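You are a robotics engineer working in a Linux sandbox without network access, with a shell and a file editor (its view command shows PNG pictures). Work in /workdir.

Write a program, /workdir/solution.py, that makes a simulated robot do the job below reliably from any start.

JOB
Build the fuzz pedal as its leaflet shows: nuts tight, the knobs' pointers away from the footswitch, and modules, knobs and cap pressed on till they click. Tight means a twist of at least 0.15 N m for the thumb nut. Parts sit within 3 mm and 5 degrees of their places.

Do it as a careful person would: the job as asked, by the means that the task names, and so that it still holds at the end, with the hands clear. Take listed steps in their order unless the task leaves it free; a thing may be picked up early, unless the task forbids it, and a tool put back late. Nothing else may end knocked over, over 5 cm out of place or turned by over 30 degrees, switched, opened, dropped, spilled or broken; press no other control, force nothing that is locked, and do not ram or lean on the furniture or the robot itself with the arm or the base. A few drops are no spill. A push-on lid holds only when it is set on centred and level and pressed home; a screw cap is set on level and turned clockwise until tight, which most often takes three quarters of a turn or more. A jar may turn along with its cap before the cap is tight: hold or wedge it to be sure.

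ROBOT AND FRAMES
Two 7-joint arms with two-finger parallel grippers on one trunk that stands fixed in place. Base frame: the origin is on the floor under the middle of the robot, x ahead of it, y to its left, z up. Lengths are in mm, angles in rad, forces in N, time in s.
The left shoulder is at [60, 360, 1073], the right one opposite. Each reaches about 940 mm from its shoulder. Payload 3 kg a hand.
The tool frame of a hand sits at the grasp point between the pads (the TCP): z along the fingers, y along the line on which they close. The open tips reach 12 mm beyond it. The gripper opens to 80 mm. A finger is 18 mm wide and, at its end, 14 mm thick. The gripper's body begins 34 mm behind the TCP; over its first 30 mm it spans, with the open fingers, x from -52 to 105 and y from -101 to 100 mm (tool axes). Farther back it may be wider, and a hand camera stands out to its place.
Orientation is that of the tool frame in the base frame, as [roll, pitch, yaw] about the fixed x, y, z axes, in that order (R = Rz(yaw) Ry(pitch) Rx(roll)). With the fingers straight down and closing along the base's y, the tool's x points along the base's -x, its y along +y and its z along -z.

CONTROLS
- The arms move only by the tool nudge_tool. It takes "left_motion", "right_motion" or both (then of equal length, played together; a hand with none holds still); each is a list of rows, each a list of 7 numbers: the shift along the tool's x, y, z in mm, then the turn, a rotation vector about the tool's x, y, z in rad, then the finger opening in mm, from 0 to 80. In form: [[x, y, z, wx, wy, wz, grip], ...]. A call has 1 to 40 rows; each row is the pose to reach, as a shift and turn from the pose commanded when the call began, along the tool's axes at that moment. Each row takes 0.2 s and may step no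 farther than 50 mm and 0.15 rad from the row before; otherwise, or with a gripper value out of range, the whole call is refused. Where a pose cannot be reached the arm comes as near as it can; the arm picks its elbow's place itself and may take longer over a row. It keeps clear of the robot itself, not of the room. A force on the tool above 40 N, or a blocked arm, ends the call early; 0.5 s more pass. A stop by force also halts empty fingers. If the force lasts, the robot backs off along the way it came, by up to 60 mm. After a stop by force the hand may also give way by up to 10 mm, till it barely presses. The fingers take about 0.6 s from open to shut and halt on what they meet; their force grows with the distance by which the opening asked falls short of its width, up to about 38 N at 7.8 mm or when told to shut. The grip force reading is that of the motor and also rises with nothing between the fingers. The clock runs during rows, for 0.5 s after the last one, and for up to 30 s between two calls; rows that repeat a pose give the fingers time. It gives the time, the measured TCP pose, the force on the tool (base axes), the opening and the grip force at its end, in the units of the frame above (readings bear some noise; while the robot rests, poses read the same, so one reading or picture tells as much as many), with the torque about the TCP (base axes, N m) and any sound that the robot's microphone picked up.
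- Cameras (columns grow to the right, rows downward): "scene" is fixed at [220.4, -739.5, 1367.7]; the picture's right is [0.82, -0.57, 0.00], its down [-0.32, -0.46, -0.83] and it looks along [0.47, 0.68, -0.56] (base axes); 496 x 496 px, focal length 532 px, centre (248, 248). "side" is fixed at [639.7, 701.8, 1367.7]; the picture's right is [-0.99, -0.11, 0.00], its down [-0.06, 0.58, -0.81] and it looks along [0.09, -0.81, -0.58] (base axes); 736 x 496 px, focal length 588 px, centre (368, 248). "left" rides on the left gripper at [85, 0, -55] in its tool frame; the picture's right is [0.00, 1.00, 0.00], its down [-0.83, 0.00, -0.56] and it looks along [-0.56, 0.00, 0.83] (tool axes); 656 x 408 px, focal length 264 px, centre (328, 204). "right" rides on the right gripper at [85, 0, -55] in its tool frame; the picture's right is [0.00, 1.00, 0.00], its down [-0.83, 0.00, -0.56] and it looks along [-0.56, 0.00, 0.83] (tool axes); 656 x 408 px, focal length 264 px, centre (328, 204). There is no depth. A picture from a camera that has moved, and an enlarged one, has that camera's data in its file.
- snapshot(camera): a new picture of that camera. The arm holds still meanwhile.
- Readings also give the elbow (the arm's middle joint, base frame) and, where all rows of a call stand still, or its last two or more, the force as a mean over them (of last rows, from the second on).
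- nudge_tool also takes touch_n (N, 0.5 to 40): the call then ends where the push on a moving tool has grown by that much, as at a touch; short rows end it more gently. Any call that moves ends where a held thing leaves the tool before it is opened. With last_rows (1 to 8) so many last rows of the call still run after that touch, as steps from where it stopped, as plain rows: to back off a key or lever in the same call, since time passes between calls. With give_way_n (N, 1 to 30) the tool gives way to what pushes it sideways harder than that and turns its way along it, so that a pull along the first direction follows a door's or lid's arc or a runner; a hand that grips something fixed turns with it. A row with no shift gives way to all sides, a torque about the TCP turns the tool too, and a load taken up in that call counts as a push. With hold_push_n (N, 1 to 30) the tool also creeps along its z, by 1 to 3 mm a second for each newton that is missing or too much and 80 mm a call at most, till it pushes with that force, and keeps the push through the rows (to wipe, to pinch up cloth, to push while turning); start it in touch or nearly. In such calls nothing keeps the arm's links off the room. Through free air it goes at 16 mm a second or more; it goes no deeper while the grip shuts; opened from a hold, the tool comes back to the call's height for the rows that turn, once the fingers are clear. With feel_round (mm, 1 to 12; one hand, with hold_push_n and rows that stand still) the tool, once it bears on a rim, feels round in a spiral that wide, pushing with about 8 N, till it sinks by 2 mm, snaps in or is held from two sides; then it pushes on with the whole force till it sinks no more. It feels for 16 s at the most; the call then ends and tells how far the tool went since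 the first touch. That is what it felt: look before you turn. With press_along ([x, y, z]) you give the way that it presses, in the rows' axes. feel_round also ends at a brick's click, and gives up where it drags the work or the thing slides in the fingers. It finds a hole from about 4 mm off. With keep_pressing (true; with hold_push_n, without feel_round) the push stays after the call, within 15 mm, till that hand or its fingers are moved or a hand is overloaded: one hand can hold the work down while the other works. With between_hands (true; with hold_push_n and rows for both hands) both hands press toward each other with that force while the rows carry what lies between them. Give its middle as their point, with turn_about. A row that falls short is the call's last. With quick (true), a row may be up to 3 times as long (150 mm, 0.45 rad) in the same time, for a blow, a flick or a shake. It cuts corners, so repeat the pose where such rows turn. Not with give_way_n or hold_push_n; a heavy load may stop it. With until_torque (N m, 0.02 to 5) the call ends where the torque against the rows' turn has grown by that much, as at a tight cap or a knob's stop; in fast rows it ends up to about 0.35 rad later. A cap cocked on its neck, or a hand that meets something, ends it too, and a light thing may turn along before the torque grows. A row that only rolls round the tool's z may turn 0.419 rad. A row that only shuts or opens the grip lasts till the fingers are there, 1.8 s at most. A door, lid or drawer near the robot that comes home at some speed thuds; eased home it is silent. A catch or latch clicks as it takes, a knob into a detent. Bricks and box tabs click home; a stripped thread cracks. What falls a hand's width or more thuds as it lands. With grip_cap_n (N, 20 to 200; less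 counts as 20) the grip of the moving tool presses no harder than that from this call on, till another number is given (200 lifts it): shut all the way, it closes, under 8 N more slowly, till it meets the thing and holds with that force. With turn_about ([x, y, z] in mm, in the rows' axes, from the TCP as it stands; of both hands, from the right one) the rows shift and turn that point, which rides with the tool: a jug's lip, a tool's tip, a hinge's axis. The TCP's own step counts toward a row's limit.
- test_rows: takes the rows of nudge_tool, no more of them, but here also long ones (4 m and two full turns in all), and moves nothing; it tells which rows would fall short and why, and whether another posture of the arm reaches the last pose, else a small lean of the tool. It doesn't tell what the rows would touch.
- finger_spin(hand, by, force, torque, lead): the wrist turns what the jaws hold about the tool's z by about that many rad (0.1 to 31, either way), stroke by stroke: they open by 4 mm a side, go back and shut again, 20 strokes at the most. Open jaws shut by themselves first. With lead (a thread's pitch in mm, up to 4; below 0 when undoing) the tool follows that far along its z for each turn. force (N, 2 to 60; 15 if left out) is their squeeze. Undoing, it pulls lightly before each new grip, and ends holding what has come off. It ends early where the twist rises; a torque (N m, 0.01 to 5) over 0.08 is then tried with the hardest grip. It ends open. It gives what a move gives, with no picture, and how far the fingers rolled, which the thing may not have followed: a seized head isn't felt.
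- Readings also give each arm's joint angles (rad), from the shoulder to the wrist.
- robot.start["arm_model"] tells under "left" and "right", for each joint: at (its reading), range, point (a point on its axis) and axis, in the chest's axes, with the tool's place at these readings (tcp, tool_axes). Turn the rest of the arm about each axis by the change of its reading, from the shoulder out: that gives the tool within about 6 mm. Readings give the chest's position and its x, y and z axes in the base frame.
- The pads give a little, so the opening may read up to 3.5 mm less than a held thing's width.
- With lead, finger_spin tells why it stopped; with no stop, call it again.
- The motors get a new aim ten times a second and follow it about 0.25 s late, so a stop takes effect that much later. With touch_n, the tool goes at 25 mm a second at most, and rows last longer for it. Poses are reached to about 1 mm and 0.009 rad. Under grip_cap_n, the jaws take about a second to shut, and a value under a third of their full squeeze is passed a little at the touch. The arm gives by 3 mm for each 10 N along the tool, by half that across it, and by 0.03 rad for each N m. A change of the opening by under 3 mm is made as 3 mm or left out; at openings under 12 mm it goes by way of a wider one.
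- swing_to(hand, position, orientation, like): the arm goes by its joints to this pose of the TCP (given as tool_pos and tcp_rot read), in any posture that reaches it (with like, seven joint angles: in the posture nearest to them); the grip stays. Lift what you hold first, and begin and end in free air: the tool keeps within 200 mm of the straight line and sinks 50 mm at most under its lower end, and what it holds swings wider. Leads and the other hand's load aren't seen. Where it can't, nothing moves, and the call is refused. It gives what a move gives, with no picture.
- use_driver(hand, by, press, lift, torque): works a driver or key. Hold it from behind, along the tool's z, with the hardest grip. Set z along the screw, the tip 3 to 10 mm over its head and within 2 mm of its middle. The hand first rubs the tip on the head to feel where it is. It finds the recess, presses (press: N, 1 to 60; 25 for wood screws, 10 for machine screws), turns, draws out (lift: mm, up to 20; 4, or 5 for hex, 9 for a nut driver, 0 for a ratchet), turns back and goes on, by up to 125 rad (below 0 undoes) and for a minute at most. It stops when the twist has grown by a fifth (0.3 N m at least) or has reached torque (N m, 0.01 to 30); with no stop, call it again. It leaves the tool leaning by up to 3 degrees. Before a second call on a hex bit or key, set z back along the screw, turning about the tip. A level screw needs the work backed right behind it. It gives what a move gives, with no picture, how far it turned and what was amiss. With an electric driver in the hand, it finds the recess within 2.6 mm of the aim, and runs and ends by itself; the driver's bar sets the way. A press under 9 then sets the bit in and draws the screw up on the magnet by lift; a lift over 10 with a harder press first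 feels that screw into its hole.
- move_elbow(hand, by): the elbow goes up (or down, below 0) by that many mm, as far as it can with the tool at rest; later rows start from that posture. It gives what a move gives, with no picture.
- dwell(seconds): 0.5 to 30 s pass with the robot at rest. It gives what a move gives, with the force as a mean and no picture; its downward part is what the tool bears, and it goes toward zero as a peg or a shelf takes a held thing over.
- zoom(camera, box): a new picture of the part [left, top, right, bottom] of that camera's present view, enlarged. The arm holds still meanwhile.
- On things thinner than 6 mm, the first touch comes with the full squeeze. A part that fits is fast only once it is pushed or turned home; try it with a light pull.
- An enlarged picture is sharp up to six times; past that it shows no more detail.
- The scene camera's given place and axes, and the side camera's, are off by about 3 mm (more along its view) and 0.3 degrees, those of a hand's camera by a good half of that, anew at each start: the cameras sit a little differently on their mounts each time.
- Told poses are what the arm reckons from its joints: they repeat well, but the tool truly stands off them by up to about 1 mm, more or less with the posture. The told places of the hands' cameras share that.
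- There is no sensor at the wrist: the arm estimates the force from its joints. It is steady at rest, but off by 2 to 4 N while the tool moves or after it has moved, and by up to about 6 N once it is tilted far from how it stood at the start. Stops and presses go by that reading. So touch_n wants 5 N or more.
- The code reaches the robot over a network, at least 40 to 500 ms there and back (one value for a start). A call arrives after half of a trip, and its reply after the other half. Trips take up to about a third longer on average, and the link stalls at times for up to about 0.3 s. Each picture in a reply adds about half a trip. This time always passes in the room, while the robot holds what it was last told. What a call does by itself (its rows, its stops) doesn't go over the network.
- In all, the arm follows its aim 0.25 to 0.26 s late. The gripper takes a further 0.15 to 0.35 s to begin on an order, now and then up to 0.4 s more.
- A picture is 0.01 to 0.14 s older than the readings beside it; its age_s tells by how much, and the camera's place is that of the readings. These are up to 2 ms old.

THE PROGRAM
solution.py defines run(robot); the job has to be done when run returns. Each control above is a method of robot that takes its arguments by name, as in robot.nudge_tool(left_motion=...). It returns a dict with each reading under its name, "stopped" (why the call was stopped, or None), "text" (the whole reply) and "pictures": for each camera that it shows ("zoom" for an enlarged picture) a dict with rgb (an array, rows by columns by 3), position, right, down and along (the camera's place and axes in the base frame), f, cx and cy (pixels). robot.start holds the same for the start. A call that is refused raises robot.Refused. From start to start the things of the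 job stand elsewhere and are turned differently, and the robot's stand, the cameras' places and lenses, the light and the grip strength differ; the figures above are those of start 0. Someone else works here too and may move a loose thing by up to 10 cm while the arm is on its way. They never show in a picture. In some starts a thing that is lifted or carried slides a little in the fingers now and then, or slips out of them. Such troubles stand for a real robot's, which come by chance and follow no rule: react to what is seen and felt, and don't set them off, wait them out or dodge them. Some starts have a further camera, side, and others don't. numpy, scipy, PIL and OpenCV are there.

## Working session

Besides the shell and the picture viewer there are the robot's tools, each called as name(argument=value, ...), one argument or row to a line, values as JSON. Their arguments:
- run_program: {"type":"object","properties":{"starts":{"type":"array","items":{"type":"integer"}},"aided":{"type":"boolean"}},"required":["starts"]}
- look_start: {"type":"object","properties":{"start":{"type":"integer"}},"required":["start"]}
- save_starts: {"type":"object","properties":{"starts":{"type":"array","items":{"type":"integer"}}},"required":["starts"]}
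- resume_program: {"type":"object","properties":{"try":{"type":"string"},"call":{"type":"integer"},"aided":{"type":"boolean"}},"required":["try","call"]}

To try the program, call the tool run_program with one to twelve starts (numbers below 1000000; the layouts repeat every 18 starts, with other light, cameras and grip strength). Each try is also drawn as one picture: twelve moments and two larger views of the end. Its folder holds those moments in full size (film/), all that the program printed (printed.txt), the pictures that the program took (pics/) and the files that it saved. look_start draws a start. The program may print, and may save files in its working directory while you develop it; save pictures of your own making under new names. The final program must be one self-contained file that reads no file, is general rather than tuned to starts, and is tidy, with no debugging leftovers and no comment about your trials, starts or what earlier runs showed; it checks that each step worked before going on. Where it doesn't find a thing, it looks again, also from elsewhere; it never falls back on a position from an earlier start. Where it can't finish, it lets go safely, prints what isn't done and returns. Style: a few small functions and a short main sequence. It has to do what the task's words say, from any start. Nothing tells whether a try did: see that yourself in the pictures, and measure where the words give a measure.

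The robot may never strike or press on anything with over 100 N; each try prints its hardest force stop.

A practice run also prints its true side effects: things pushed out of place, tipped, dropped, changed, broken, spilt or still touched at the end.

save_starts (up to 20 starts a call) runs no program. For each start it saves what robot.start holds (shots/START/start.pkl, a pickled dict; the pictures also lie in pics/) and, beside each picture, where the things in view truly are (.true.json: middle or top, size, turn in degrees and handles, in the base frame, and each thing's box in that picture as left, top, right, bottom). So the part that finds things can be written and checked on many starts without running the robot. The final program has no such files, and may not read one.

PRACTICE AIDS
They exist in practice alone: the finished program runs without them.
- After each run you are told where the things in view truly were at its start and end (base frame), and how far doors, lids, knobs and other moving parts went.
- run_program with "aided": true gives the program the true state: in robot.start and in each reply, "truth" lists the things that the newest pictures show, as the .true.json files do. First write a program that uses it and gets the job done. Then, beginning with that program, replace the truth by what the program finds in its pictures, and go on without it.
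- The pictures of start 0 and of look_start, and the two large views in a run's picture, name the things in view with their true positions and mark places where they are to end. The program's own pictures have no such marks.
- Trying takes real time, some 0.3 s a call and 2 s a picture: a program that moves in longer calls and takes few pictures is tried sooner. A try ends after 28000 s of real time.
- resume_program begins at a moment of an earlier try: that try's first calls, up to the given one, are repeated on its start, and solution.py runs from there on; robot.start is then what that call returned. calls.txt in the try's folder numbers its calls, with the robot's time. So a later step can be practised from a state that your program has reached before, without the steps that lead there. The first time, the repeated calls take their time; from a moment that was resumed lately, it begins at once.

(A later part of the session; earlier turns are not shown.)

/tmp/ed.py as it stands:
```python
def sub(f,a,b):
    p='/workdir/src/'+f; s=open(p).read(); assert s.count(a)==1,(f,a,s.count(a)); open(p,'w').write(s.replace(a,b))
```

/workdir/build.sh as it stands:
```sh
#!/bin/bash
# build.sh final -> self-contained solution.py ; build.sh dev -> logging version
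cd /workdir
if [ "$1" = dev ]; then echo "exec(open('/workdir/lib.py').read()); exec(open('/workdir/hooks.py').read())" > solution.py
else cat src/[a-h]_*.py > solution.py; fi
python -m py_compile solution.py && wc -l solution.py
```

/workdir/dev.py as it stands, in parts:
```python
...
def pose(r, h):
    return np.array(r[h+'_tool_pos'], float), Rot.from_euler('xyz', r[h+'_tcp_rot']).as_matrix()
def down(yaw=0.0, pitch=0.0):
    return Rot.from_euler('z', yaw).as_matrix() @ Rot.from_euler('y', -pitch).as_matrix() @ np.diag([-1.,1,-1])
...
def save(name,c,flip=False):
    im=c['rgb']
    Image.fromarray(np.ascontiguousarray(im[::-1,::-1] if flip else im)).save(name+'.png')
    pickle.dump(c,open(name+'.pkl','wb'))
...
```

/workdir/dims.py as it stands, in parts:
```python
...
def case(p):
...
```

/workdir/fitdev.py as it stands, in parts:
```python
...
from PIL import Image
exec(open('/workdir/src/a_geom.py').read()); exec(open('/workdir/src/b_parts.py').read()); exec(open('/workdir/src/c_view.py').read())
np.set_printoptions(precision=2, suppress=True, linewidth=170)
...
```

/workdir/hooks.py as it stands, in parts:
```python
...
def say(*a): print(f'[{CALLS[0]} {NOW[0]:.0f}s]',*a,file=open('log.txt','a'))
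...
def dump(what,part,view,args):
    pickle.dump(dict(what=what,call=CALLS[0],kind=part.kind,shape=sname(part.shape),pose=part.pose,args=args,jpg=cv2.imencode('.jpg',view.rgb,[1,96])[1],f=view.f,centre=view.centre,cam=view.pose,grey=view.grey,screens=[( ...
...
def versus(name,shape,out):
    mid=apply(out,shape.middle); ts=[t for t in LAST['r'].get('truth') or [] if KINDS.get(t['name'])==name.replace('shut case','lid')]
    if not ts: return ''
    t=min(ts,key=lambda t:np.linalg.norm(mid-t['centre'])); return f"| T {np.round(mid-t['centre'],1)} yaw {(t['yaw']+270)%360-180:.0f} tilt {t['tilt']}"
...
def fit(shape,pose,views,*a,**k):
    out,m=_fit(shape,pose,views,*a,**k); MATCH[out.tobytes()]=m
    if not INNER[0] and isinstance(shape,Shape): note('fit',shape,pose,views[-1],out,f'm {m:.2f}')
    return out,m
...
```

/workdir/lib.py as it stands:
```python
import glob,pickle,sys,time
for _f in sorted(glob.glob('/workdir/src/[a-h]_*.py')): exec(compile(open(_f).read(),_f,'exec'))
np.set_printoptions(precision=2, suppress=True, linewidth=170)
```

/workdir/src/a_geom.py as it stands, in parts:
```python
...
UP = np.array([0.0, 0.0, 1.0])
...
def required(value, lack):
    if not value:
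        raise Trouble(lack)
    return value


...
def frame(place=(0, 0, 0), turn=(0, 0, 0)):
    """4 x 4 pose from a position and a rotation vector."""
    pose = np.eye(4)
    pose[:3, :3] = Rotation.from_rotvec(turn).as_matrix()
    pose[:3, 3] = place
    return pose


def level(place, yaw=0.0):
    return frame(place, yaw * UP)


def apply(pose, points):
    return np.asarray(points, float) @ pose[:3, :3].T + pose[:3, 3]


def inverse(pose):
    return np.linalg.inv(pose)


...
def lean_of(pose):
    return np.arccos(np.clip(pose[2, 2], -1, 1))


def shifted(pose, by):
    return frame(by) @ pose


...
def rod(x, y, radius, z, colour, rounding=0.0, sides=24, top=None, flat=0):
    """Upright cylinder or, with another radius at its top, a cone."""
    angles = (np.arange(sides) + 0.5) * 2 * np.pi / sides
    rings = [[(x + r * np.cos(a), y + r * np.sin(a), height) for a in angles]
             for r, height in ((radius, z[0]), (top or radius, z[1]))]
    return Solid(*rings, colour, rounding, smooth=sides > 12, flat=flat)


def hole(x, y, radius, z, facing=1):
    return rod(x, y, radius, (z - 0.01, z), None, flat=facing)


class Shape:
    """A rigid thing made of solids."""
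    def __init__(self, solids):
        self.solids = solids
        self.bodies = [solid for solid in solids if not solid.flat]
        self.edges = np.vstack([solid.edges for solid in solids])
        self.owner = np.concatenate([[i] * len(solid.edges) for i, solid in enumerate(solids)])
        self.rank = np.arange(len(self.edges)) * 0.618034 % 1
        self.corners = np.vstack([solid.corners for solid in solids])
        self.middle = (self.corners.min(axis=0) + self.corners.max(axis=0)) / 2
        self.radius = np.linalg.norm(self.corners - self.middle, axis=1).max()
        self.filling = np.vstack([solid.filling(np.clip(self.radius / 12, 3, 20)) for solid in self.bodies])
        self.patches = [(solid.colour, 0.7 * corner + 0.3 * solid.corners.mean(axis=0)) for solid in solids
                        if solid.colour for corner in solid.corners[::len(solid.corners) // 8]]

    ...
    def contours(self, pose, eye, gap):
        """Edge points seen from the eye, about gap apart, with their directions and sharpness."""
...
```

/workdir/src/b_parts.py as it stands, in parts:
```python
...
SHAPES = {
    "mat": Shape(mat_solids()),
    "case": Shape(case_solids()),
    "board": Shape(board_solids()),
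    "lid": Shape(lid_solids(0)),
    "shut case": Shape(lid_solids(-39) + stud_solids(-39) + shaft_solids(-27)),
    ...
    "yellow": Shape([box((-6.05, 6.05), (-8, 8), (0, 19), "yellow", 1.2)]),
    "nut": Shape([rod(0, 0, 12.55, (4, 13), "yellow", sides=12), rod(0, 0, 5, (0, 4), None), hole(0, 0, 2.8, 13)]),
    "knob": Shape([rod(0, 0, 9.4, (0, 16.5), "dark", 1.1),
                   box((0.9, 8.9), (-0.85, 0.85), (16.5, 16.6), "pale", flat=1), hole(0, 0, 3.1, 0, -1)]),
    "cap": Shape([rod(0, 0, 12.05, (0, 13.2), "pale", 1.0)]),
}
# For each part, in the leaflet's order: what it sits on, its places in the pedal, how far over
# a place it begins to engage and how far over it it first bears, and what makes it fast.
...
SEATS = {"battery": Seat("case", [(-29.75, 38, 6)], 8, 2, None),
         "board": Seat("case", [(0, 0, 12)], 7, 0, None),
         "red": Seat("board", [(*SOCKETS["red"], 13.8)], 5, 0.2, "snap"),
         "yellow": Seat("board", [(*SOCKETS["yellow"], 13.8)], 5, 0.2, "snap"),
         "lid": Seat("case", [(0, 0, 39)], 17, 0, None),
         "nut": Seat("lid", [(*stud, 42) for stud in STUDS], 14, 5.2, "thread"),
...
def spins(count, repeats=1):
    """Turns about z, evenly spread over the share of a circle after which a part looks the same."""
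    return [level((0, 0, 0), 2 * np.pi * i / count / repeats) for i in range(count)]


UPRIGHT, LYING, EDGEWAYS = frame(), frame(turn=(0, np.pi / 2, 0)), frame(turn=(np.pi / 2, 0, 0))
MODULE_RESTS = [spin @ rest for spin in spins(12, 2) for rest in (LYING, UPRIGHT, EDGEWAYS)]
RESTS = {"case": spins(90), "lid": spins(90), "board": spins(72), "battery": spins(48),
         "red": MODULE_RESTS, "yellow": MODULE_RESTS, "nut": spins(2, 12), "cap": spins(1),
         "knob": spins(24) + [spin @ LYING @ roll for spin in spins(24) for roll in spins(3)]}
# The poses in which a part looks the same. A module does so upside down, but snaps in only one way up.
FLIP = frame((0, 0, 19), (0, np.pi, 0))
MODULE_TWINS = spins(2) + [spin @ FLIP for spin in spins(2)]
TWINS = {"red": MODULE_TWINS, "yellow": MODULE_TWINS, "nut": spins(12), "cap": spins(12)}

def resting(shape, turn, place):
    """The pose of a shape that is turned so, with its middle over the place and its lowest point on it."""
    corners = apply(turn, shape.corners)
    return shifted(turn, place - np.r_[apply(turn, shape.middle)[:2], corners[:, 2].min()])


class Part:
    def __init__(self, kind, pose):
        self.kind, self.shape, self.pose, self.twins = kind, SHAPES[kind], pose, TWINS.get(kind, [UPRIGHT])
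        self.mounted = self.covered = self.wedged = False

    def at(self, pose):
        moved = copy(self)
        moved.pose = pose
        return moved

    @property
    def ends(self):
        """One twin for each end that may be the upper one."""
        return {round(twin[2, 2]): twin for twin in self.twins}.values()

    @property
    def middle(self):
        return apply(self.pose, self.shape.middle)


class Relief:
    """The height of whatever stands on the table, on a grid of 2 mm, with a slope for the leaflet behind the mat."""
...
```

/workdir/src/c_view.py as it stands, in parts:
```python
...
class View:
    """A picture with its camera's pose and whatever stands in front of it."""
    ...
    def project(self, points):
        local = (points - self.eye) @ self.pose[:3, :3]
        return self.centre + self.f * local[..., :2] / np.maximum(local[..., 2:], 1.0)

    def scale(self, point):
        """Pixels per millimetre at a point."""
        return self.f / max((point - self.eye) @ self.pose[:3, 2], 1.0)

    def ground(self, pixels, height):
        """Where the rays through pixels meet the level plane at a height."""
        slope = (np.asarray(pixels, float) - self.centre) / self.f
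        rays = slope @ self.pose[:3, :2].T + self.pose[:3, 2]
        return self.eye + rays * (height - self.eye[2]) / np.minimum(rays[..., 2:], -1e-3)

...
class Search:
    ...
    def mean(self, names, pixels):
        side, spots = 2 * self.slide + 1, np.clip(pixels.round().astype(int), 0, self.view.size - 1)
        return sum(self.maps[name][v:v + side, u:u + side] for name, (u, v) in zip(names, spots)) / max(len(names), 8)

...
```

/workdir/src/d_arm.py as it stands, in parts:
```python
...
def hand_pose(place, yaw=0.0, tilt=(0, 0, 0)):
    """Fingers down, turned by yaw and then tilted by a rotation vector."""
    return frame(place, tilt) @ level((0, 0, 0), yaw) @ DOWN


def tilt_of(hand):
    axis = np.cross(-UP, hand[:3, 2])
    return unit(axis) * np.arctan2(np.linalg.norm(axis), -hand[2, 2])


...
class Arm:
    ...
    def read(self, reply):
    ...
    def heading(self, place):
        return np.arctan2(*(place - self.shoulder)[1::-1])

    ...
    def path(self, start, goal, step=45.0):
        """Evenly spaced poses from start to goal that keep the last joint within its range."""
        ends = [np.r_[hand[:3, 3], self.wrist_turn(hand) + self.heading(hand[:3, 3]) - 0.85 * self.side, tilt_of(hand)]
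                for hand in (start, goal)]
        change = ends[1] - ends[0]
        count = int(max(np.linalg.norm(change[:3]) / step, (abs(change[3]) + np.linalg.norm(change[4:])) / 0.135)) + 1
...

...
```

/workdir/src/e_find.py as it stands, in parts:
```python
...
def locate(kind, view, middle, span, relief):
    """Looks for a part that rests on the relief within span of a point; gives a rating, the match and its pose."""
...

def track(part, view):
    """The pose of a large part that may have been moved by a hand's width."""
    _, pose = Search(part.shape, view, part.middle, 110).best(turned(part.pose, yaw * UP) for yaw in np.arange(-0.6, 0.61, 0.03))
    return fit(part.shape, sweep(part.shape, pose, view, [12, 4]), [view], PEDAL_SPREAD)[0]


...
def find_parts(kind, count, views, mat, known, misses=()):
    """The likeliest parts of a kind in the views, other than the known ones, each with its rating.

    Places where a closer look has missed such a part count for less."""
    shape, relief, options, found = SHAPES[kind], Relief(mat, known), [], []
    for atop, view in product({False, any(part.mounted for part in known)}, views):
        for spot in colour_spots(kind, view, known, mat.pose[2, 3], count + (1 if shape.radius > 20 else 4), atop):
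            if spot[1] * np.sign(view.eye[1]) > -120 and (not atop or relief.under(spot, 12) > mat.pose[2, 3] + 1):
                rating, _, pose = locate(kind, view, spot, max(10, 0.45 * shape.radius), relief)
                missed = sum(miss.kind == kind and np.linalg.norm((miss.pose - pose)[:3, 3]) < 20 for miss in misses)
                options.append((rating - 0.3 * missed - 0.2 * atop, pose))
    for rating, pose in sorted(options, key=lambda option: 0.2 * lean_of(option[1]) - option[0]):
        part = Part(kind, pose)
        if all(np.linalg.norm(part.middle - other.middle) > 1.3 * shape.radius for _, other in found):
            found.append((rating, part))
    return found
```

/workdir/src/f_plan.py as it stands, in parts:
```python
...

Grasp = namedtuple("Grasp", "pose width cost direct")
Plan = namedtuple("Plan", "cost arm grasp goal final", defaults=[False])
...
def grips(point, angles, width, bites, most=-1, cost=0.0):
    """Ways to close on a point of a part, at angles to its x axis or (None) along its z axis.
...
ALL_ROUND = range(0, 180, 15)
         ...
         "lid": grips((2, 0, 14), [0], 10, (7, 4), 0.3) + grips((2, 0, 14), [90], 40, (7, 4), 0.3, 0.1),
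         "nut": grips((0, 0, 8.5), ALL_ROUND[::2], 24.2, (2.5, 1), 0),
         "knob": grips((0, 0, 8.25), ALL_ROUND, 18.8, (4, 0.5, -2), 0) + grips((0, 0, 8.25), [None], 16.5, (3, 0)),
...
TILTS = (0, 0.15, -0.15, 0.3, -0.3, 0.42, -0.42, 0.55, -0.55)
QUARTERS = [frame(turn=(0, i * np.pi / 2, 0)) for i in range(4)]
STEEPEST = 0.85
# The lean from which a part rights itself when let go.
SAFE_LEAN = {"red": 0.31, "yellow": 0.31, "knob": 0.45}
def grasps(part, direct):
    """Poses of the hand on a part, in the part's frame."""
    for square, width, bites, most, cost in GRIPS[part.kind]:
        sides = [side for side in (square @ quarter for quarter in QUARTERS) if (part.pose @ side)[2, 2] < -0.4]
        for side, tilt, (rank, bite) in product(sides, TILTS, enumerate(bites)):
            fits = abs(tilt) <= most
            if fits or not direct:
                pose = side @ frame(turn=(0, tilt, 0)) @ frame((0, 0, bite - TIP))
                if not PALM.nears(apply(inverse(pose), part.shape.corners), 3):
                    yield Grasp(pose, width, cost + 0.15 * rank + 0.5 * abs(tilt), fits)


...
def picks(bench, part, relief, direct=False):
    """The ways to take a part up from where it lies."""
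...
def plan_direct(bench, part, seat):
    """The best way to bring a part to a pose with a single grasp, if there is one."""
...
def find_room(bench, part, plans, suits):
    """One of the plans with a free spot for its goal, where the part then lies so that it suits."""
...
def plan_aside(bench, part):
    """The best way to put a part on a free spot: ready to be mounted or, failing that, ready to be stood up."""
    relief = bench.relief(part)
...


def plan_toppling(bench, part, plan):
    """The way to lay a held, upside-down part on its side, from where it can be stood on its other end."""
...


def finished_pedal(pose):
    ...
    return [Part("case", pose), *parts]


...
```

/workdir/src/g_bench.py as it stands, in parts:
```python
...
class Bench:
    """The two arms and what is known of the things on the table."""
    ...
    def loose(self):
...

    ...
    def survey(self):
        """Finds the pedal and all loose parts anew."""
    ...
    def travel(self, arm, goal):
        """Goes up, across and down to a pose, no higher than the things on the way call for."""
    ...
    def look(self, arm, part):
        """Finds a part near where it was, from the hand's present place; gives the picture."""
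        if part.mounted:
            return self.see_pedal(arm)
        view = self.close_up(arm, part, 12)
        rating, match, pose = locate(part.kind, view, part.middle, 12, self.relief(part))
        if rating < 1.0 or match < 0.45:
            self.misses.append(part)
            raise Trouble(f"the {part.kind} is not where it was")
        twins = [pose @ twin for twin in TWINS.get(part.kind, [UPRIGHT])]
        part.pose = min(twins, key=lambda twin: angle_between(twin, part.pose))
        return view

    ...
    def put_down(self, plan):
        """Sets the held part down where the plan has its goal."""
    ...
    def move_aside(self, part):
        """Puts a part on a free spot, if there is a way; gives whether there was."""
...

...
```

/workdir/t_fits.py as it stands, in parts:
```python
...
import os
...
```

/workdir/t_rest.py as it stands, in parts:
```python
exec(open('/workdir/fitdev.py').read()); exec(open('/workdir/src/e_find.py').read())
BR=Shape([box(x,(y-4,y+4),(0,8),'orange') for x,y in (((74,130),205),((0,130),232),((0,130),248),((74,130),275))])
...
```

View /workdir/v/a.jpg

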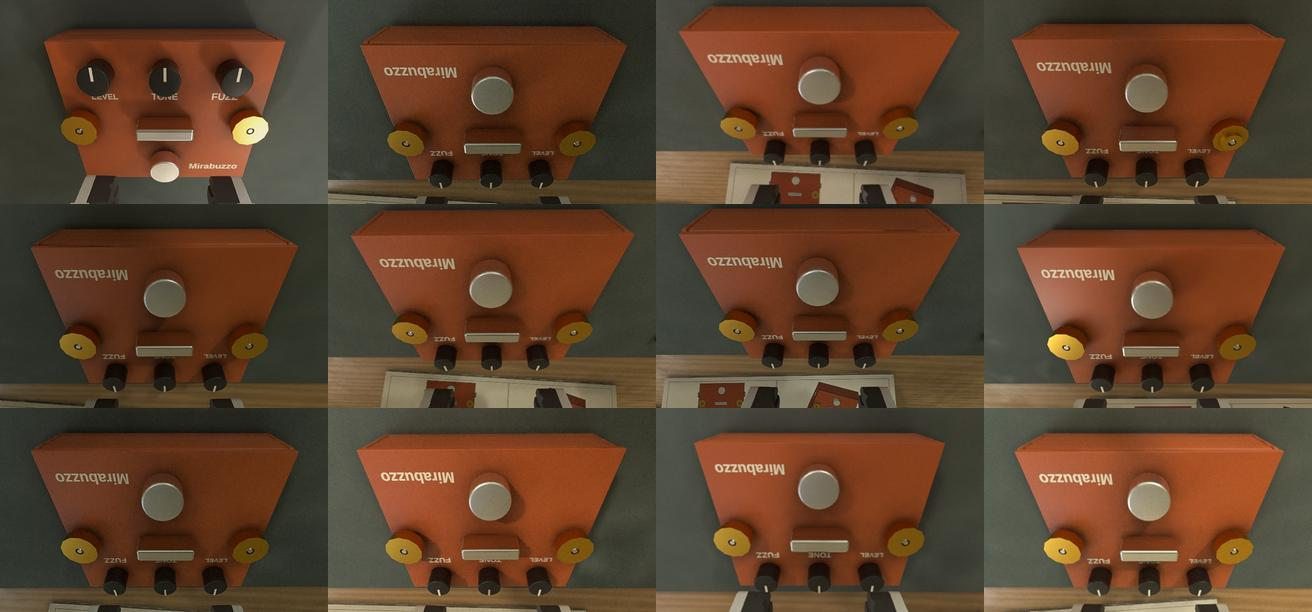

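```bash
cd /workdir; grep -n "\.direct\|SAFE_LEAN\|can_stand_up\|stand_ups\|plan_toppling" src/*.py t_*.py | cut -c1-150; cat t_loc.py; cat runs/042_start57/pics/430_zoom.json
```

```text
src/f_plan.py:39:SAFE_LEAN = {"red": 0.31, "yellow": 0.31, "knob": 0.45}
src/f_plan.py:87:def stand_ups(bench, part, relief):
src/f_plan.py:92:        if lean < SAFE_LEAN.get(part.kind, 0) and (lean < -0.2 or grasp[2, 0] > 0):
src/f_plan.py:103:def can_stand_up(bench, part, relief):
src/f_plan.py:104:    return any(stand_ups(bench, part, relief))
src/f_plan.py:150:    return find_room(bench, part, stand_ups(bench, part, relief), is_ready) or find_room(bench, part, shifts, can_stand_up)
src/f_plan.py:153:def plan_toppling(bench, part, plan):
src/f_plan.py:155:    return find_room(bench, part, [plan._replace(goal=inverse(plan.grasp.pose @ LYING))], can_stand_up)
src/f_plan.py:188:            if not any(plan.cost < 1.1 for plan in stand_ups(bench, part, relief)):
src/h_job.py:106:    bench.put_down(required(plan_toppling(bench, part, plan), f"no room to turn the {part.kind} over"))
exec(open('/workdir/t_fits.py').read())
from PIL import Image
from multiprocessing import Pool
if os.environ.get('X'): exec(open(os.environ['X']).read())
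def view_at(o):
    j=o['cam']; cam=frame(j['position'],Rotation.from_matrix(np.transpose([j[n] for n in('right','down','along')])).as_rotvec())
    v=View(np.array(Image.open(o['png']).convert('RGB')),j['f'],(j['cx']-.5,j['cy']-.5),cam,None)
    v.grey=next(records(o['run']))['grey'] if os.path.exists(f"runs/{o['run']}/fits.pkl") else mat_grey(v)
    v.screens=[(FINGER,cam@inverse(MOUNT)@p) for p in finger_poses({'board':20,'lid':16}.get(o['kind'],28))]
    return v
def one(o):
    cv2.setNumThreads(1); v=view_at(o); sh=SHAPES[o['kind']]; t0=time.time()
    true=apply(level(o['origin'],np.radians(o['yaw'])),sh.middle)-o['T']; rel=Relief(Part('mat',o['mat']),[])
    r,m,p=locate(o['kind'],v,true+np.random.default_rng(o['call']).uniform(-3,3,3),12,rel)
    return o['run'],o['call'],o['kind'],f"was {o['m']} r {r:.2f} m {m:.2f} lean {np.degrees(lean_of(p)):.1f}/{o['tilt']} dyaw {np.degrees(wrapped(yaw_of(p)-np.radians(o['tyaw']))):.1f}",apply(p,sh.middle)-true,m,abs(np.degrees(lean_of(p))-o['tilt']),time.time()-t0
if __name__=='__main__':
    L=[o for o in pickle.load(open('v/looks.pkl','rb')) if o['tilt']!=180 and not o['run'].startswith('036') and o['kind'] in sys.argv[1].split(',')]
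    out=Pool(2).map(one,L); print(len(out),'mean m',np.mean([o[5] for o in out]).round(3),'dt',np.mean([o[7] for o in out]).round(1))
    for o in out:
        if o[5]<.65 or o[6]>2: print(*o[:5])
{"position": [509.2, -110.4, 817.1], "right": [0.1225, 0.9925, -0.0014], "down": [0.8223, -0.1007, 0.5601], "along": [0.5557, -0.0698, -0.8284], "f": 1158.0, "cx": 317.0, "cy": -184.3, "age_s": 0.02}
```

```bash
cd /workdir; cat > /tmp/e2.py <<'EOF'
exec(open('/tmp/ed.py').read())
sub('b_parts.py','''    "nut": Shape([rod(0, 0, 12.55, (4, 13), "yellow", sides=12), rod(0, 0, 5, (0, 4), None), hole(0, 0, 2.8, 13)]),''',
'''    "nut": Shape([rod(0, 0, 12.55, (4, 13), "yellow", sides=12), rod(0, 0, 6.5, (0, 4), None),
                  hole(0, 0, 2.8, 13), hole(0, 0, 2.8, 0, -1)]),''')
sub('b_parts.py','''"pale", 1.0)]),''','''"pale", 1.0), hole(0, 0, 3.7, 0, -1)]),''')
sub('b_parts.py','''UPRIGHT, LYING, EDGEWAYS = frame(), frame(turn=(0, np.pi / 2, 0)), frame(turn=(np.pi / 2, 0, 0))
MODULE_RESTS = [spin @ rest for spin in spins(12, 2) for rest in (LYING, UPRIGHT, EDGEWAYS)]
RESTS = {"case": spins(90), "lid": spins(90), "board": spins(72), "battery": spins(48),
         "red": MODULE_RESTS, "yellow": MODULE_RESTS, "nut": spins(2, 12), "cap": spins(1),
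         "knob": spins(24) + [spin @ LYING @ roll for spin in spins(24) for roll in spins(3)]}
''','''def spun(turns, *rests):
    return [turn @ rest for turn, rest in product(turns, rests)]


UPRIGHT, LYING, INVERTED, _ = QUARTERS = [frame(turn=(0, i * np.pi / 2, 0)) for i in range(4)]
EDGEWAYS = frame(turn=(np.pi / 2, 0, 0))
MODULE_RESTS = spun(spins(12, 2), LYING, UPRIGHT, EDGEWAYS)
# The ways in which a part may lie on the table.
RESTS = {"case": spins(90), "lid": spins(90), "board": spins(72), "red": MODULE_RESTS, "yellow": MODULE_RESTS,
         "battery": spun(spins(48), UPRIGHT, EDGEWAYS) + spun(spins(12, 2), *QUARTERS[1::2]),
         "nut": spun(spins(2, 12), UPRIGHT, INVERTED) + spun(spins(24), LYING),
         "knob": spins(24) + [INVERTED] + spun(spins(24), *(LYING @ roll for roll in spins(3))),
         "cap": [UPRIGHT, INVERTED] + spun(spins(24), LYING)}
''')
sub('b_parts.py','''    @property
    def middle(self):
        return apply(self.pose, self.shape.middle)
''','''    @property
    def inverted(self):
        return all((self.pose @ end)[2, 2] < -0.5 for end in self.ends)

    @property
    def middle(self):
        return apply(self.pose, self.shape.middle)
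''')
sub('e_find.py','0.2 * lean_of(option[1]) - option[0]','0.3 * np.sin(lean_of(option[1])) - option[0]')
sub('f_plan.py','''QUARTERS = [frame(turn=(0, i * np.pi / 2, 0)) for i in range(4)]
''','')
sub('f_plan.py','"pose width cost direct"','"pose width cost tilt"')
sub('f_plan.py','''SAFE_LEAN = {"red": 0.31, "yellow": 0.31, "knob": 0.45}''','''SAFE_LEAN = dict.fromkeys(["battery", "red", "yellow", "nut", "cap"], 0.31) | {"knob": 0.45}''')
sub('f_plan.py','''            fits = abs(tilt) <= most
            if fits or not direct:
''','''            if abs(tilt) <= most or not direct:
''')
sub('f_plan.py','0.5 * abs(tilt), fits)','0.5 * abs(tilt), tilt)')
sub('f_plan.py','''def stand_ups(bench, part, relief):
    """The picks after which a part can be stood upright, each with the part's upright turn as its goal."""
    for plan, twin in product(picks(bench, part, relief), part.ends):
        grasp = twin @ plan.grasp.pose
        lean = np.linalg.norm(tilt_of(grasp)) - STEEPEST
        if lean < SAFE_LEAN.get(part.kind, 0) and (lean < -0.2 or grasp[2, 0] > 0):
            yield plan._replace(cost=plan.cost + 3 * max(0, lean), goal=twin)
''','''def toppled(grasp):
    """The turn of a part that is tipped onto its next side, with the hand's camera going over the top."""
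    return inverse(grasp.pose @ frame(turn=(0, np.pi / 2 - grasp.tilt, 0)))


def stand_ups(bench, part, relief):
    """The picks after which a part can be stood upright, or laid on its side if it is upside down.

    Each has the part's new turn as its goal."""
    for plan in picks(bench, part, relief):
        for goal in [toppled(plan.grasp)] if part.inverted else part.ends:
            hand = goal @ plan.grasp.pose
            lean = np.linalg.norm(tilt_of(hand)) - STEEPEST
            if lean < SAFE_LEAN.get(part.kind, 0) and (lean < -0.2 or hand[2, 0] > 0):
                yield plan._replace(cost=plan.cost + 3 * max(0, lean), goal=goal)
''')
sub('f_plan.py','''    return find_room(bench, part, stand_ups(bench, part, relief), is_ready) or find_room(bench, part, shifts, can_stand_up)
''','''    return (find_room(bench, part, stand_ups(bench, part, relief), can_stand_up if part.inverted else is_ready)
            or find_room(bench, part, shifts, can_stand_up))
''')
sub('f_plan.py','''def plan_toppling(bench, part, plan):
    """The way to lay a held, upside-down part on its side, from where it can be stood on its other end."""
    return find_room(bench, part, [plan._replace(goal=inverse(plan.grasp.pose @ LYING))], can_stand_up)


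''','')
sub('h_job.py','''    bench.put_down(required(plan_toppling(bench, part, plan), f"no room to turn the {part.kind} over"))''',
'''    landing = find_room(bench, part, [plan._replace(goal=toppled(plan.grasp))], can_stand_up)
    bench.put_down(required(landing, f"no room to turn the {part.kind} over"))''')
sub('f_plan.py','24.2, (2.5, 1), 0)','24.2, (2.5, 1, 0), 0)')
EOF
python /tmp/e2.py; cat > /tmp/t1.py <<'EOF'
exec(open('/workdir/lib.py').read())
import json
from PIL import Image
def load(png):
    j=json.load(open(png[:-3]+'json')); cam=frame(j['position'],Rotation.from_matrix(np.transpose([j[n] for n in('right','down','along')])).as_rotvec())
    return View(np.array(Image.open(png).convert('RGB')),j['f'],(j['cx']-.5,j['cy']-.5),cam,np.array([60.,62,55]))
v=load('runs/042_start57/pics/423_zoom.png'); v.grey=v.rgb[250:350,420:600].reshape(-1,3).mean(0)
rel=Relief(Part('mat',level((753,36,748))),[]); mid=v.ground(np.array([343,180]),754.5)
r,m,p=locate('nut',v,mid,12,rel); print(r,m,p[:3,3],p[2,2])
for rad in (5,5.5,6,6.25,6.5,6.75,7):
  for h in (4,5):
    sh=Shape([rod(0, 0, 12.55, (4, 13), "yellow", sides=12), rod(0, 0, rad, (4-h, 4), None), hole(0, 0, 2.8, 13), hole(0, 0, 2.8, 4-h, -1)])
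    q,m=fit(sh,p,[v],[4,4,2,.007,.007,.2],1.5); print(rad,h,round(m,3),q[:3,3])
# planning
class R: Refused=KeyError
r=R(); r.start=pickle.load(open('shots/3/start.pkl','rb')); b=Bench(r)
m,ps=pickle.load(open('v/found3.pkl','rb')); b.mat=Part('mat',m); case=Part('case',level((690,0,m[2,3]))); case.mounted=True; b.reserved=finished_pedal(case.pose)
for kind,rest in [('nut',INVERTED),('cap',INVERTED),('knob',INVERTED),('battery',EDGEWAYS),('battery',LYING)]:
  for xy in [(620,-150),(760,-110),(850,200),(700,330),(880,0)]:
    p=Part(kind,resting(SHAPES[kind],level((0,0,0),.7)@rest,np.r_[xy,m[2,3]])); b.parts=[case,p]; line=f'{kind} {xy}'; t0=time.time()
    for _ in range(4):
        if plan_direct(b,p,case.pose@level(SEATS[kind].places[0])): line+=' DIRECT'; break
        pl=plan_aside(b,p)
        if not pl: line+=' NONE'; break
        line+=f' [{pl.arm.name[0]} tilt {pl.grasp.tilt} c {pl.cost:.1f} z {pl.goal[2,2]:.0f} {pl.goal[:2,3].round()}]'; p.pose=pl.goal
    print(line,f'{time.time()-t0:.0f}s')
EOF
python /tmp/t1.py
```

```text
2.1040398511032645 0.7652284535507743 [ 593.07 -119.57  745.45] 0.999999383003034
5 4 0.76 [ 593.36 -119.64  744.95]
5 5 0.76 [ 593.36 -119.64  744.95]
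5.5 4 0.76 [ 593.36 -119.64  744.95]
5.5 5 0.76 [ 593.36 -119.64  744.95]
6 4 0.76 [ 593.36 -119.64  744.95]
6 5 0.76 [ 593.36 -119.64  744.95]
6.25 4 0.76 [ 593.36 -119.64  744.95]
6.25 5 0.76 [ 593.36 -119.64  744.95]
6.5 4 0.76 [ 593.36 -119.64  744.95]
6.5 5 0.76 [ 593.36 -119.64  744.95]
6.75 4 0.76 [ 593.36 -119.64  744.95]
6.75 5 0.76 [ 593.36 -119.64  744.95]
7 4 0.76 [ 593.36 -119.64  744.95]
7 5 0.76 [ 593.36 -119.64  744.95]
nut (620, -150) NONE 58s
nut (760, -110) NONE 42s
nut (850, 200) NONE 45s
nut (700, 330) NONE 44s
nut (880, 0) NONE 0s
cap (620, -150) [r tilt -0.42 c 1.8 z 0 [ 621. -151.]] [l tilt -0.42 c 2.2 z 1 [603. -85.]] DIRECT 1s
cap (760, -110) [r tilt -0.42 c 1.8 z 0 [ 738. -183.]] [r tilt -0.42 c 1.7 z 1 [ 738. -190.]] DIRECT 2s
cap (850, 200) [l tilt -0.42 c 1.8 z 0 [755. 236.]] [l tilt -0.42 c 1.7 z 1 [736. 230.]] DIRECT 0s
cap (700, 330) [l tilt -0.42 c 1.8 z 0 [706. 329.]] [l tilt -0.55 c 1.6 z 1 [706. 335.]] DIRECT 1s
cap (880, 0) NONE 0s
knob (620, -150) [r tilt -0.55 c 1.8 z 0 [ 622. -152.]] [l tilt -0.3 c 2.6 z 1 [603. -85.]] DIRECT 1s
knob (760, -110) [r tilt -0.42 c 1.8 z 0 [ 738. -181.]] [r tilt -0.42 c 1.7 z 1 [ 738. -190.]] DIRECT 2s
knob (850, 200) [l tilt -0.42 c 1.8 z 0 [751. 222.]] [l tilt -0.42 c 1.7 z 1 [736. 230.]] DIRECT 1s
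knob (700, 330) [l tilt -0.55 c 1.8 z 0 [706. 327.]] [l tilt -0.42 c 1.7 z 1 [706. 335.]] DIRECT 1s
knob (880, 0) NONE 0s
battery (620, -150) [r tilt -0.42 c 1.8 z 1 [ 617. -146.]] DIRECT 0s
battery (760, -110) [r tilt 0 c 0.2 z 0 [ 718. -122.]] [r tilt -0.42 c 1.8 z 1 [ 677. -146.]] DIRECT 0s
battery (850, 200) [l tilt -0.15 c 0.7 z 0 [729. 204.]] [l tilt -0.42 c 2.1 z 1 [735. 201.]] DIRECT 0s
battery (700, 330) [l tilt 0 c 0.2 z 0 [697. 335.]] [l tilt -0.42 c 1.8 z 1 [705. 336.]] DIRECT 0s
battery (880, 0) NONE 0s
battery (620, -150) [r tilt 0 c 0.1 z 0 [ 610. -147.]] [r tilt -0.55 c 1.5 z 1 [ 617. -160.]] DIRECT 0s
battery (760, -110) [r tilt 0 c 0.4 z 0 [ 715. -127.]] [r tilt -0.42 c 1.8 z 1 [ 722. -144.]] DIRECT 0s
battery (850, 200) [l tilt 0.15 c 0.6 z 0 [730. 195.]] [l tilt -0.42 c 1.7 z 1 [737. 201.]] DIRECT 0s
battery (700, 330) [l tilt -0.55 c 1.5 z 1 [706. 336.]] DIRECT 0s
battery (880, 0) NONE 0s
```

```bash
cd /workdir; cat > /tmp/e3.py <<'EOF'
exec(open('/tmp/ed.py').read())
sub('f_plan.py','''24.2, (2.5, 1, 0), 0),''','''24.2, (2.5, 1), 0) + grips((0, 0, 6), ALL_ROUND[::2], 24.2, (2, 1), cost=0.2),''')
EOF
python /tmp/e3.py; cat > /tmp/t1.py <<'EOF'
exec(open('/workdir/lib.py').read())
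import json
from PIL import Image
def load(png):
    j=json.load(open(png[:-3]+'json')); cam=frame(j['position'],Rotation.from_matrix(np.transpose([j[n] for n in('right','down','along')])).as_rotvec())
    return View(np.array(Image.open(png).convert('RGB')),j['f'],(j['cx']-.5,j['cy']-.5),cam,np.array([60.,62,55]))
def overlay(view,shape,pose,k=1.0):
    im=cv2.resize(view.rgb,None,fx=k,fy=k,interpolation=cv2.INTER_CUBIC)
    _,px,n,sharp=view.contours(shape,pose,4/view.scale(apply(pose,shape.middle)))
    for p,s in zip(px,sharp): cv2.circle(im,tuple(int(round(x)) for x in ((p+0.5)*k-0.5)*16),12,(0,255,255) if s else (255,0,255),-1,cv2.LINE_AA,4)
    return im
v=load('runs/042_start57/pics/423_zoom.png'); v.grey=v.rgb[250:350,420:600].reshape(-1,3).mean(0)
rel=Relief(Part('mat',level((753,36,748))),[]); mid=v.ground(np.array([343,180]),754.5)
all_=RESTS['nut']; ims=[]
for rest in (UPRIGHT,INVERTED):
    RESTS['nut']=spun(spins(2,12),rest); r,m,p=locate('nut',v,mid,12,rel); print(r,m,p[:3,3],p[2,2]); ims.append(overlay(v,SHAPES['nut'],p,2)[120:560,450:950])
Image.fromarray(np.hstack(ims)).save('v/a.jpg')
for rad in (5,5.5,6,6.25,6.5,6.75,7):
  for h in (4,5):
    sh=Shape([rod(0, 0, 12.55, (4, 13), "yellow", sides=12), rod(0, 0, rad, (4-h, 4), None), hole(0, 0, 2.8, 13), hole(0, 0, 2.8, 4-h, -1)])
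    q,m=fit(sh,p,[v],[4,4,2,.007,.007,.2],1.5); print(rad,h,round(m,3),q[:3,3])
class R: Refused=KeyError
r=R(); r.start=pickle.load(open('shots/3/start.pkl','rb')); b=Bench(r)
m,ps=pickle.load(open('v/found3.pkl','rb')); b.mat=Part('mat',m); case=Part('case',level((690,0,m[2,3]))); case.mounted=True; b.reserved=finished_pedal(case.pose)
for kind,rest in [('nut',INVERTED),('nut',UPRIGHT)]:
  for xy in [(620,-150),(760,-110),(850,200),(700,330),(860,0),(880,0),(900,0)]:
    p=Part(kind,resting(SHAPES[kind],level((0,0,0),.7)@rest,np.r_[xy,m[2,3]])); b.parts=[case,p]; line=f'{kind} {xy}'; t0=time.time()
    for _ in range(4):
        if plan_direct(b,p,case.pose@level(SEATS[kind].places[0])): line+=' DIRECT'; break
        pl=plan_aside(b,p)
        if not pl: line+=' NONE'; break
        line+=f' [{pl.arm.name[0]} tilt {pl.grasp.tilt} c {pl.cost:.1f} z {pl.goal[2,2]:.0f} {pl.goal[:2,3].round()}]'; p.pose=pl.goal
    print(line,f'{time.time()-t0:.0f}s')
EOF
python /tmp/t1.py
```

```text
2.1040398511032645 0.7652284535507743 [ 593.07 -119.57  745.45] 0.999999383003034
1.930578071327226 0.6498387639236615 [ 593.54 -119.68  761.62] -0.9999974024127715
5 4 0.619 [ 593.46 -119.66  761.76]
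5 5 0.561 [ 593.46 -119.66  761.77]
5.5 4 0.608 [ 593.46 -119.66  761.76]
5.5 5 0.55 [ 593.46 -119.66  761.77]
6 4 0.608 [ 593.47 -119.66  761.75]
6 5 0.552 [ 593.45 -119.66  761.78]
6.25 4 0.614 [ 593.46 -119.66  761.76]
6.25 5 0.557 [ 593.46 -119.66  761.77]
6.5 4 0.647 [ 593.46 -119.66  761.76]
6.5 5 0.564 [ 593.46 -119.66  761.77]
6.75 4 0.751 [ 593.43 -119.66  761.78]
6.75 5 0.627 [ 593.44 -119.66  761.77]
7 4 0.77 [ 593.44 -119.66  761.75]
7 5 0.654 [ 593.45 -119.66  761.74]
nut (620, -150) [r tilt -0.42 c 2.0 z 0 [ 609. -164.]] [l tilt -0.55 c 1.5 z 1 [603. -85.]] DIRECT 1s
nut (760, -110) [r tilt -0.42 c 2.0 z 0 [ 738. -183.]] [r tilt -0.42 c 1.7 z 1 [ 738. -190.]] DIRECT 2s
nut (850, 200) [l tilt -0.42 c 2.0 z 0 [755. 236.]] [l tilt -0.42 c 1.7 z 1 [736. 230.]] DIRECT 0s
nut (700, 330) [l tilt -0.42 c 2.0 z 0 [703. 330.]] [l tilt -0.55 c 1.5 z 1 [706. 335.]] DIRECT 1s
nut (860, 0) NONE 0s
nut (880, 0) NONE 0s
nut (900, 0) NONE 0s
nut (620, -150) DIRECT 0s
nut (760, -110) DIRECT 0s
nut (850, 200) [l tilt -0.15 c 0.5 z 1 [751. 230.]] DIRECT 0s
nut (700, 330) DIRECT 0s
nut (860, 0) NONE 0s
nut (880, 0) NONE 0s
nut (900, 0) NONE 0s
```

View /workdir/v/a.jpg

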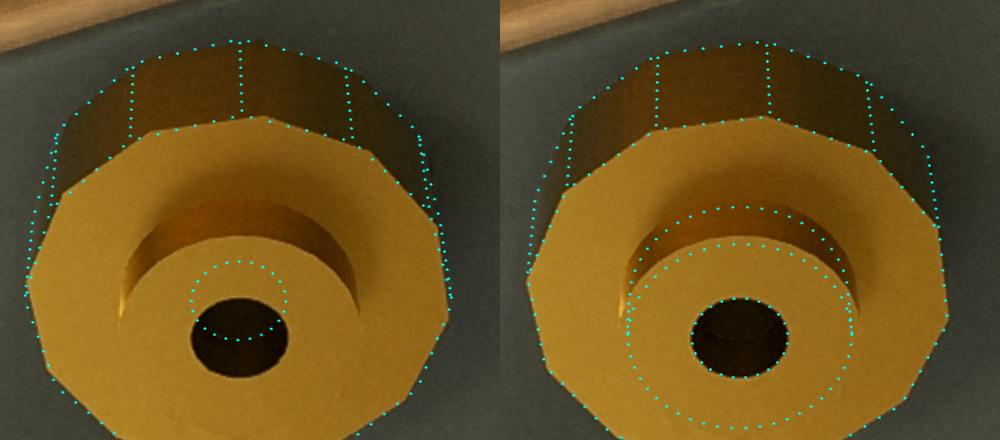

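```bash
cd /workdir; cat > /tmp/e4.py <<'EOF'
exec(open('/tmp/ed.py').read())
sub('b_parts.py','rod(0, 0, 6.5, (0, 4), None)','rod(0, 0, 7, (0, 4), None)')
sub('b_parts.py','''UPRIGHT, LYING, INVERTED, _ = QUARTERS = [frame(turn=(0, i * np.pi / 2, 0)) for i in range(4)]
EDGEWAYS = frame(turn=(np.pi / 2, 0, 0))
''','''QUARTERS = [frame(turn=(0, i * np.pi / 2, 0)) for i in range(4)]
UPRIGHT, LYING, EDGEWAYS = *QUARTERS[:2], frame(turn=(np.pi / 2, 0, 0))
''')
sub('b_parts.py','''         "nut": spun(spins(2, 12), UPRIGHT, INVERTED) + spun(spins(24), LYING),
         "knob": spins(24) + [INVERTED] + spun(spins(24), *(LYING @ roll for roll in spins(3))),
         "cap": [UPRIGHT, INVERTED] + spun(spins(24), LYING)}
''','''         "nut": spins(2, 12) + spun(spins(24), LYING), "cap": spins(1) + spun(spins(24), LYING),
         "knob": spins(24) + spun(spins(24), *(LYING @ roll for roll in spins(3)))}
''')
sub('b_parts.py','''FLIP = frame((0, 0, 19), (0, np.pi, 0))
MODULE_TWINS = spins(2) + [spin @ FLIP for spin in spins(2)]
''','''MODULE_TWINS = spun(spins(2), UPRIGHT, frame((0, 0, 19), (0, np.pi, 0)))
''')
sub('b_parts.py','''# For each part, in the leaflet's order''','''# The bores and the pointer, which tell which end of a round part is up.
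MARKS = {kind: Shape([solid for solid in SHAPES[kind].solids if solid.flat]) for kind in ("nut", "knob", "cap")}
# For each part, in the leaflet's order''')
sub('a_geom.py','for solid in self.bodies])\n        self.patches','for solid in solids])\n        self.patches')
sub('e_find.py','''def track(part, view):''','''def true_way_up(kind, pose, view):
    """The pose of a part that was taken for upright, turned over if its marks show that it is upside down."""
    if kind not in MARKS or lean_of(pose) > 0.6:
        return pose
    shape = SHAPES[kind]
    body = apply(pose, shape.solids[0].corners.mean(axis=0))
    flipped = pose @ frame(2 * shape.middle) @ QUARTERS[2]
    lower = apply(flipped, shape.solids[0].corners.mean(axis=0))
    flipped = shifted(flipped, view.ground(view.project(body), lower[2]) - lower)
    up, down = (fit(MARKS[kind], end, [view], [0.3] * 3 + [0.01] * 3, 0.8)[1] for end in (pose, flipped))
    return flipped if down > max(0.4, up + 0.2) else pose


def track(part, view):''')
sub('g_bench.py','''        twins = [pose @ twin for twin in TWINS.get(part.kind, [UPRIGHT])]
''','''        twins = spun([true_way_up(part.kind, pose, view)], *TWINS.get(part.kind, [UPRIGHT]))
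''')
EOF
python /tmp/e4.py; cat >> hooks.py <<'EOF'
_true_way_up=true_way_up
def true_way_up(kind,pose,view):
    INNER[0]+=1; MATCH.clear()
    try: out=_true_way_up(kind,pose,view)
    finally: INNER[0]-=1
    if MATCH: dump('way',Part(kind,pose),view,()); say('  WAY',kind,np.round(list(MATCH.values()),2),'INVERTED' if out[2,2]<0 else 'up',versus(kind,SHAPES[kind],out))
    return out
if os.path.exists('/workdir/exp.py'): exec(open('/workdir/exp.py').read())
EOF
cat > exp.py <<'EOF'
_near=draw_pedal_near; DONE=[]
def invert_all(b):
    for kind in ('nut','cap','knob'):
        part=min((p for p in b.loose() if p.kind==kind),key=lambda p:abs(p.middle[0]-680)+0.2*abs(abs(p.middle[1])-200))
        for _ in range(4):
            part.twins=[frame(2*part.shape.middle)@QUARTERS[2]]
            ok=b.move_aside(part); say('EXP moved',kind,ok,part.pose[2,2])
            if part.pose[2,2]<-.9 or not ok: break
        part.twins=TWINS.get(kind,[UPRIGHT])
        for yaw,tilt in ((0,0),(1.5,-.42),(.5,.3)):
            arm=b.active; h=hand_pose(part.middle,arm.heading(part.middle)-0.85*arm.side+yaw*arm.side)@frame(turn=(0,tilt,0))
            b.travel(arm,shifted(h,75*UP)); b.look(arm,part)
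def draw_pedal_near(b):
    _near(b)
    if not DONE: DONE.append(1); invert_all(b); b.known=False; b.survey()
EOF
echo 1100 > limit.txt; ./build.sh dev; python -c "exec(open('lib.py').read())"
```

```text
1 solution.py
```

run_program(
  starts=[20,26],
  aided=true,
)

```text
start 20: the program ran to its end; ended at 1365 s after 685 calls; force stops 0; side effects: none; picture: runs/044_start20/film.png
truly, at the start (base frame, mm): nine volt battery middle [641.0, 305.0, 757.0], turned 154.0 degrees; circuit board middle [788.0, 346.0, 770.0], turned 110.0 degrees; pedal lid middle [823.0, -259.0, 767.0], turned -90.0 degrees; red clipping module middle [635.0, 156.0, 754.0], turned -32.0 degrees; yellow clipping module middle [751.0, 203.0, 754.0], turned 68.0 degrees; thumb nut middle [684.0, -250.0, 754.0], turned 94.0 degrees; thumb nut middle [620.0, -59.0, 754.0], turned 123.0 degrees; pedal knob middle [610.0, -124.0, 756.0], turned -173.0 degrees; pedal knob middle [719.0, -140.0, 756.0], turned 162.0 degrees; pedal knob middle [734.0, -379.0, 756.0], turned -146.0 degrees; footswitch cap middle [612.0, -351.0, 754.0], turned -56.0 degrees; pedal board middle [753.0, -14.0, 748.0], turned -90.0 degrees; pedal case middle [808.0, -14.0, 776.0], turned -90.0 degrees
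truly, at the end (base frame, mm): nine volt battery middle [661.0, 40.0, 763.0], turned -92.0 degrees; circuit board middle [692.0, 2.0, 782.0], turned -91.0 degrees; pedal lid middle [691.0, 2.0, 798.0], turned -91.0 degrees; red clipping module middle [707.0, 22.0, 771.0], turned -91.0 degrees; yellow clipping module middle [706.0, -20.0, 771.0], turned 89.0 degrees; thumb nut middle [691.0, -59.0, 797.0], turned 177.0 degrees; thumb nut middle [694.0, 62.0, 797.0], turned 116.0 degrees; pedal knob middle [730.0, 1.0, 801.0], turned -91.0 degrees; pedal knob middle [729.0, -41.0, 801.0], turned -92.0 degrees; pedal knob middle [731.0, 43.0, 801.0], turned -91.0 degrees; footswitch cap middle [617.0, -359.0, 760.0], turned -121.0 degrees
127 TROUBLE the cap is not where it was attempt>move_aside>take>approach>look
590 TROUBLE the cap is not where it was attempt>mount>put_in>fetch>take>approach>look
609 TROUBLE the cap is not where it was attempt>mount>put_in>fetch>take>approach>look
627 TROUBLE the cap is not where it was attempt>mount>put_in>fetch>take>approach>look
646 TROUBLE the cap is not where it was attempt>mount>put_in>fetch>take>approach>look
664 TROUBLE the cap is not where it was attempt>mount>put_in>fetch>take>approach>look
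682 TROUBLE the cap is not where it was run>attempt
Stopped: the cap is not where it was. Not done: cap
real 1871s

start 26: the program ran to its end; ended at 1216 s after 596 calls; force stops 0; side effects: none; picture: runs/044_start26/film.png
truly, at the start (base frame, mm): nine volt battery middle [652.0, 439.0, 757.0], turned -86.0 degrees; circuit board middle [763.0, 397.0, 770.0], turned -39.0 degrees; pedal lid middle [803.0, -165.0, 767.0], turned -59.0 degrees; red clipping module middle [630.0, 33.0, 754.0], turned -72.0 degrees; yellow clipping module middle [696.0, 33.0, 754.0], turned -115.0 degrees; thumb nut middle [847.0, 231.0, 754.0], turned -38.0 degrees; thumb nut middle [609.0, 176.0, 754.0], turned -1.0 degrees; pedal knob middle [610.0, -149.0, 756.0], turned 159.0 degrees; pedal knob middle [641.0, -83.0, 756.0], turned 71.0 degrees; pedal knob middle [695.0, -295.0, 751.0], turned 38.0 degrees; footswitch cap middle [689.0, -30.0, 754.0], turned -22.0 degrees; pedal board middle [753.0, 86.0, 748.0], turned -90.0 degrees; pedal case middle [808.0, 86.0, 776.0], turned -90.0 degrees
truly, at the end (base frame, mm): nine volt battery middle [661.0, 53.0, 763.0], turned -90.0 degrees; circuit board middle [693.0, 14.0, 782.0], turned -91.0 degrees; pedal lid middle [691.0, 15.0, 798.0], turned -91.0 degrees; red clipping module middle [707.0, 35.0, 771.0], turned 89.0 degrees; yellow clipping module middle [707.0, -7.0, 771.0], turned 89.0 degrees; thumb nut middle [693.0, 75.0, 797.0], turned -97.0 degrees; thumb nut middle [692.0, -46.0, 797.0], turned -118.0 degrees; pedal knob middle [732.0, 56.0, 801.0], turned -89.0 degrees; pedal knob middle [731.0, 14.0, 801.0], turned -90.0 degrees; pedal knob middle [696.0, -296.0, 751.0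], turned 40.0 degrees; footswitch cap middle [603.0, -112.0, 760.0], turned -148.0 degrees
130 TROUBLE the cap is not where it was attempt>move_aside>take>approach>look
497 TROUBLE the knob is not where it was attempt>mount>put_in>fetch>take>approach>look
519 TROUBLE the knob is not where it was attempt>mount>put_in>fetch>take>approach>look
536 TROUBLE the knob is not where it was attempt>mount>put_in>fetch>take>approach>look
554 TROUBLE the knob is not where it was attempt>mount>put_in>fetch>take>approach>look
573 TROUBLE the knob is not where it was attempt>mount>put_in>fetch>take>approach>look
592 TROUBLE the knob is not where it was run>attempt
Stopped: the knob is not where it was. Not done: knob, cap
real 1678s
```

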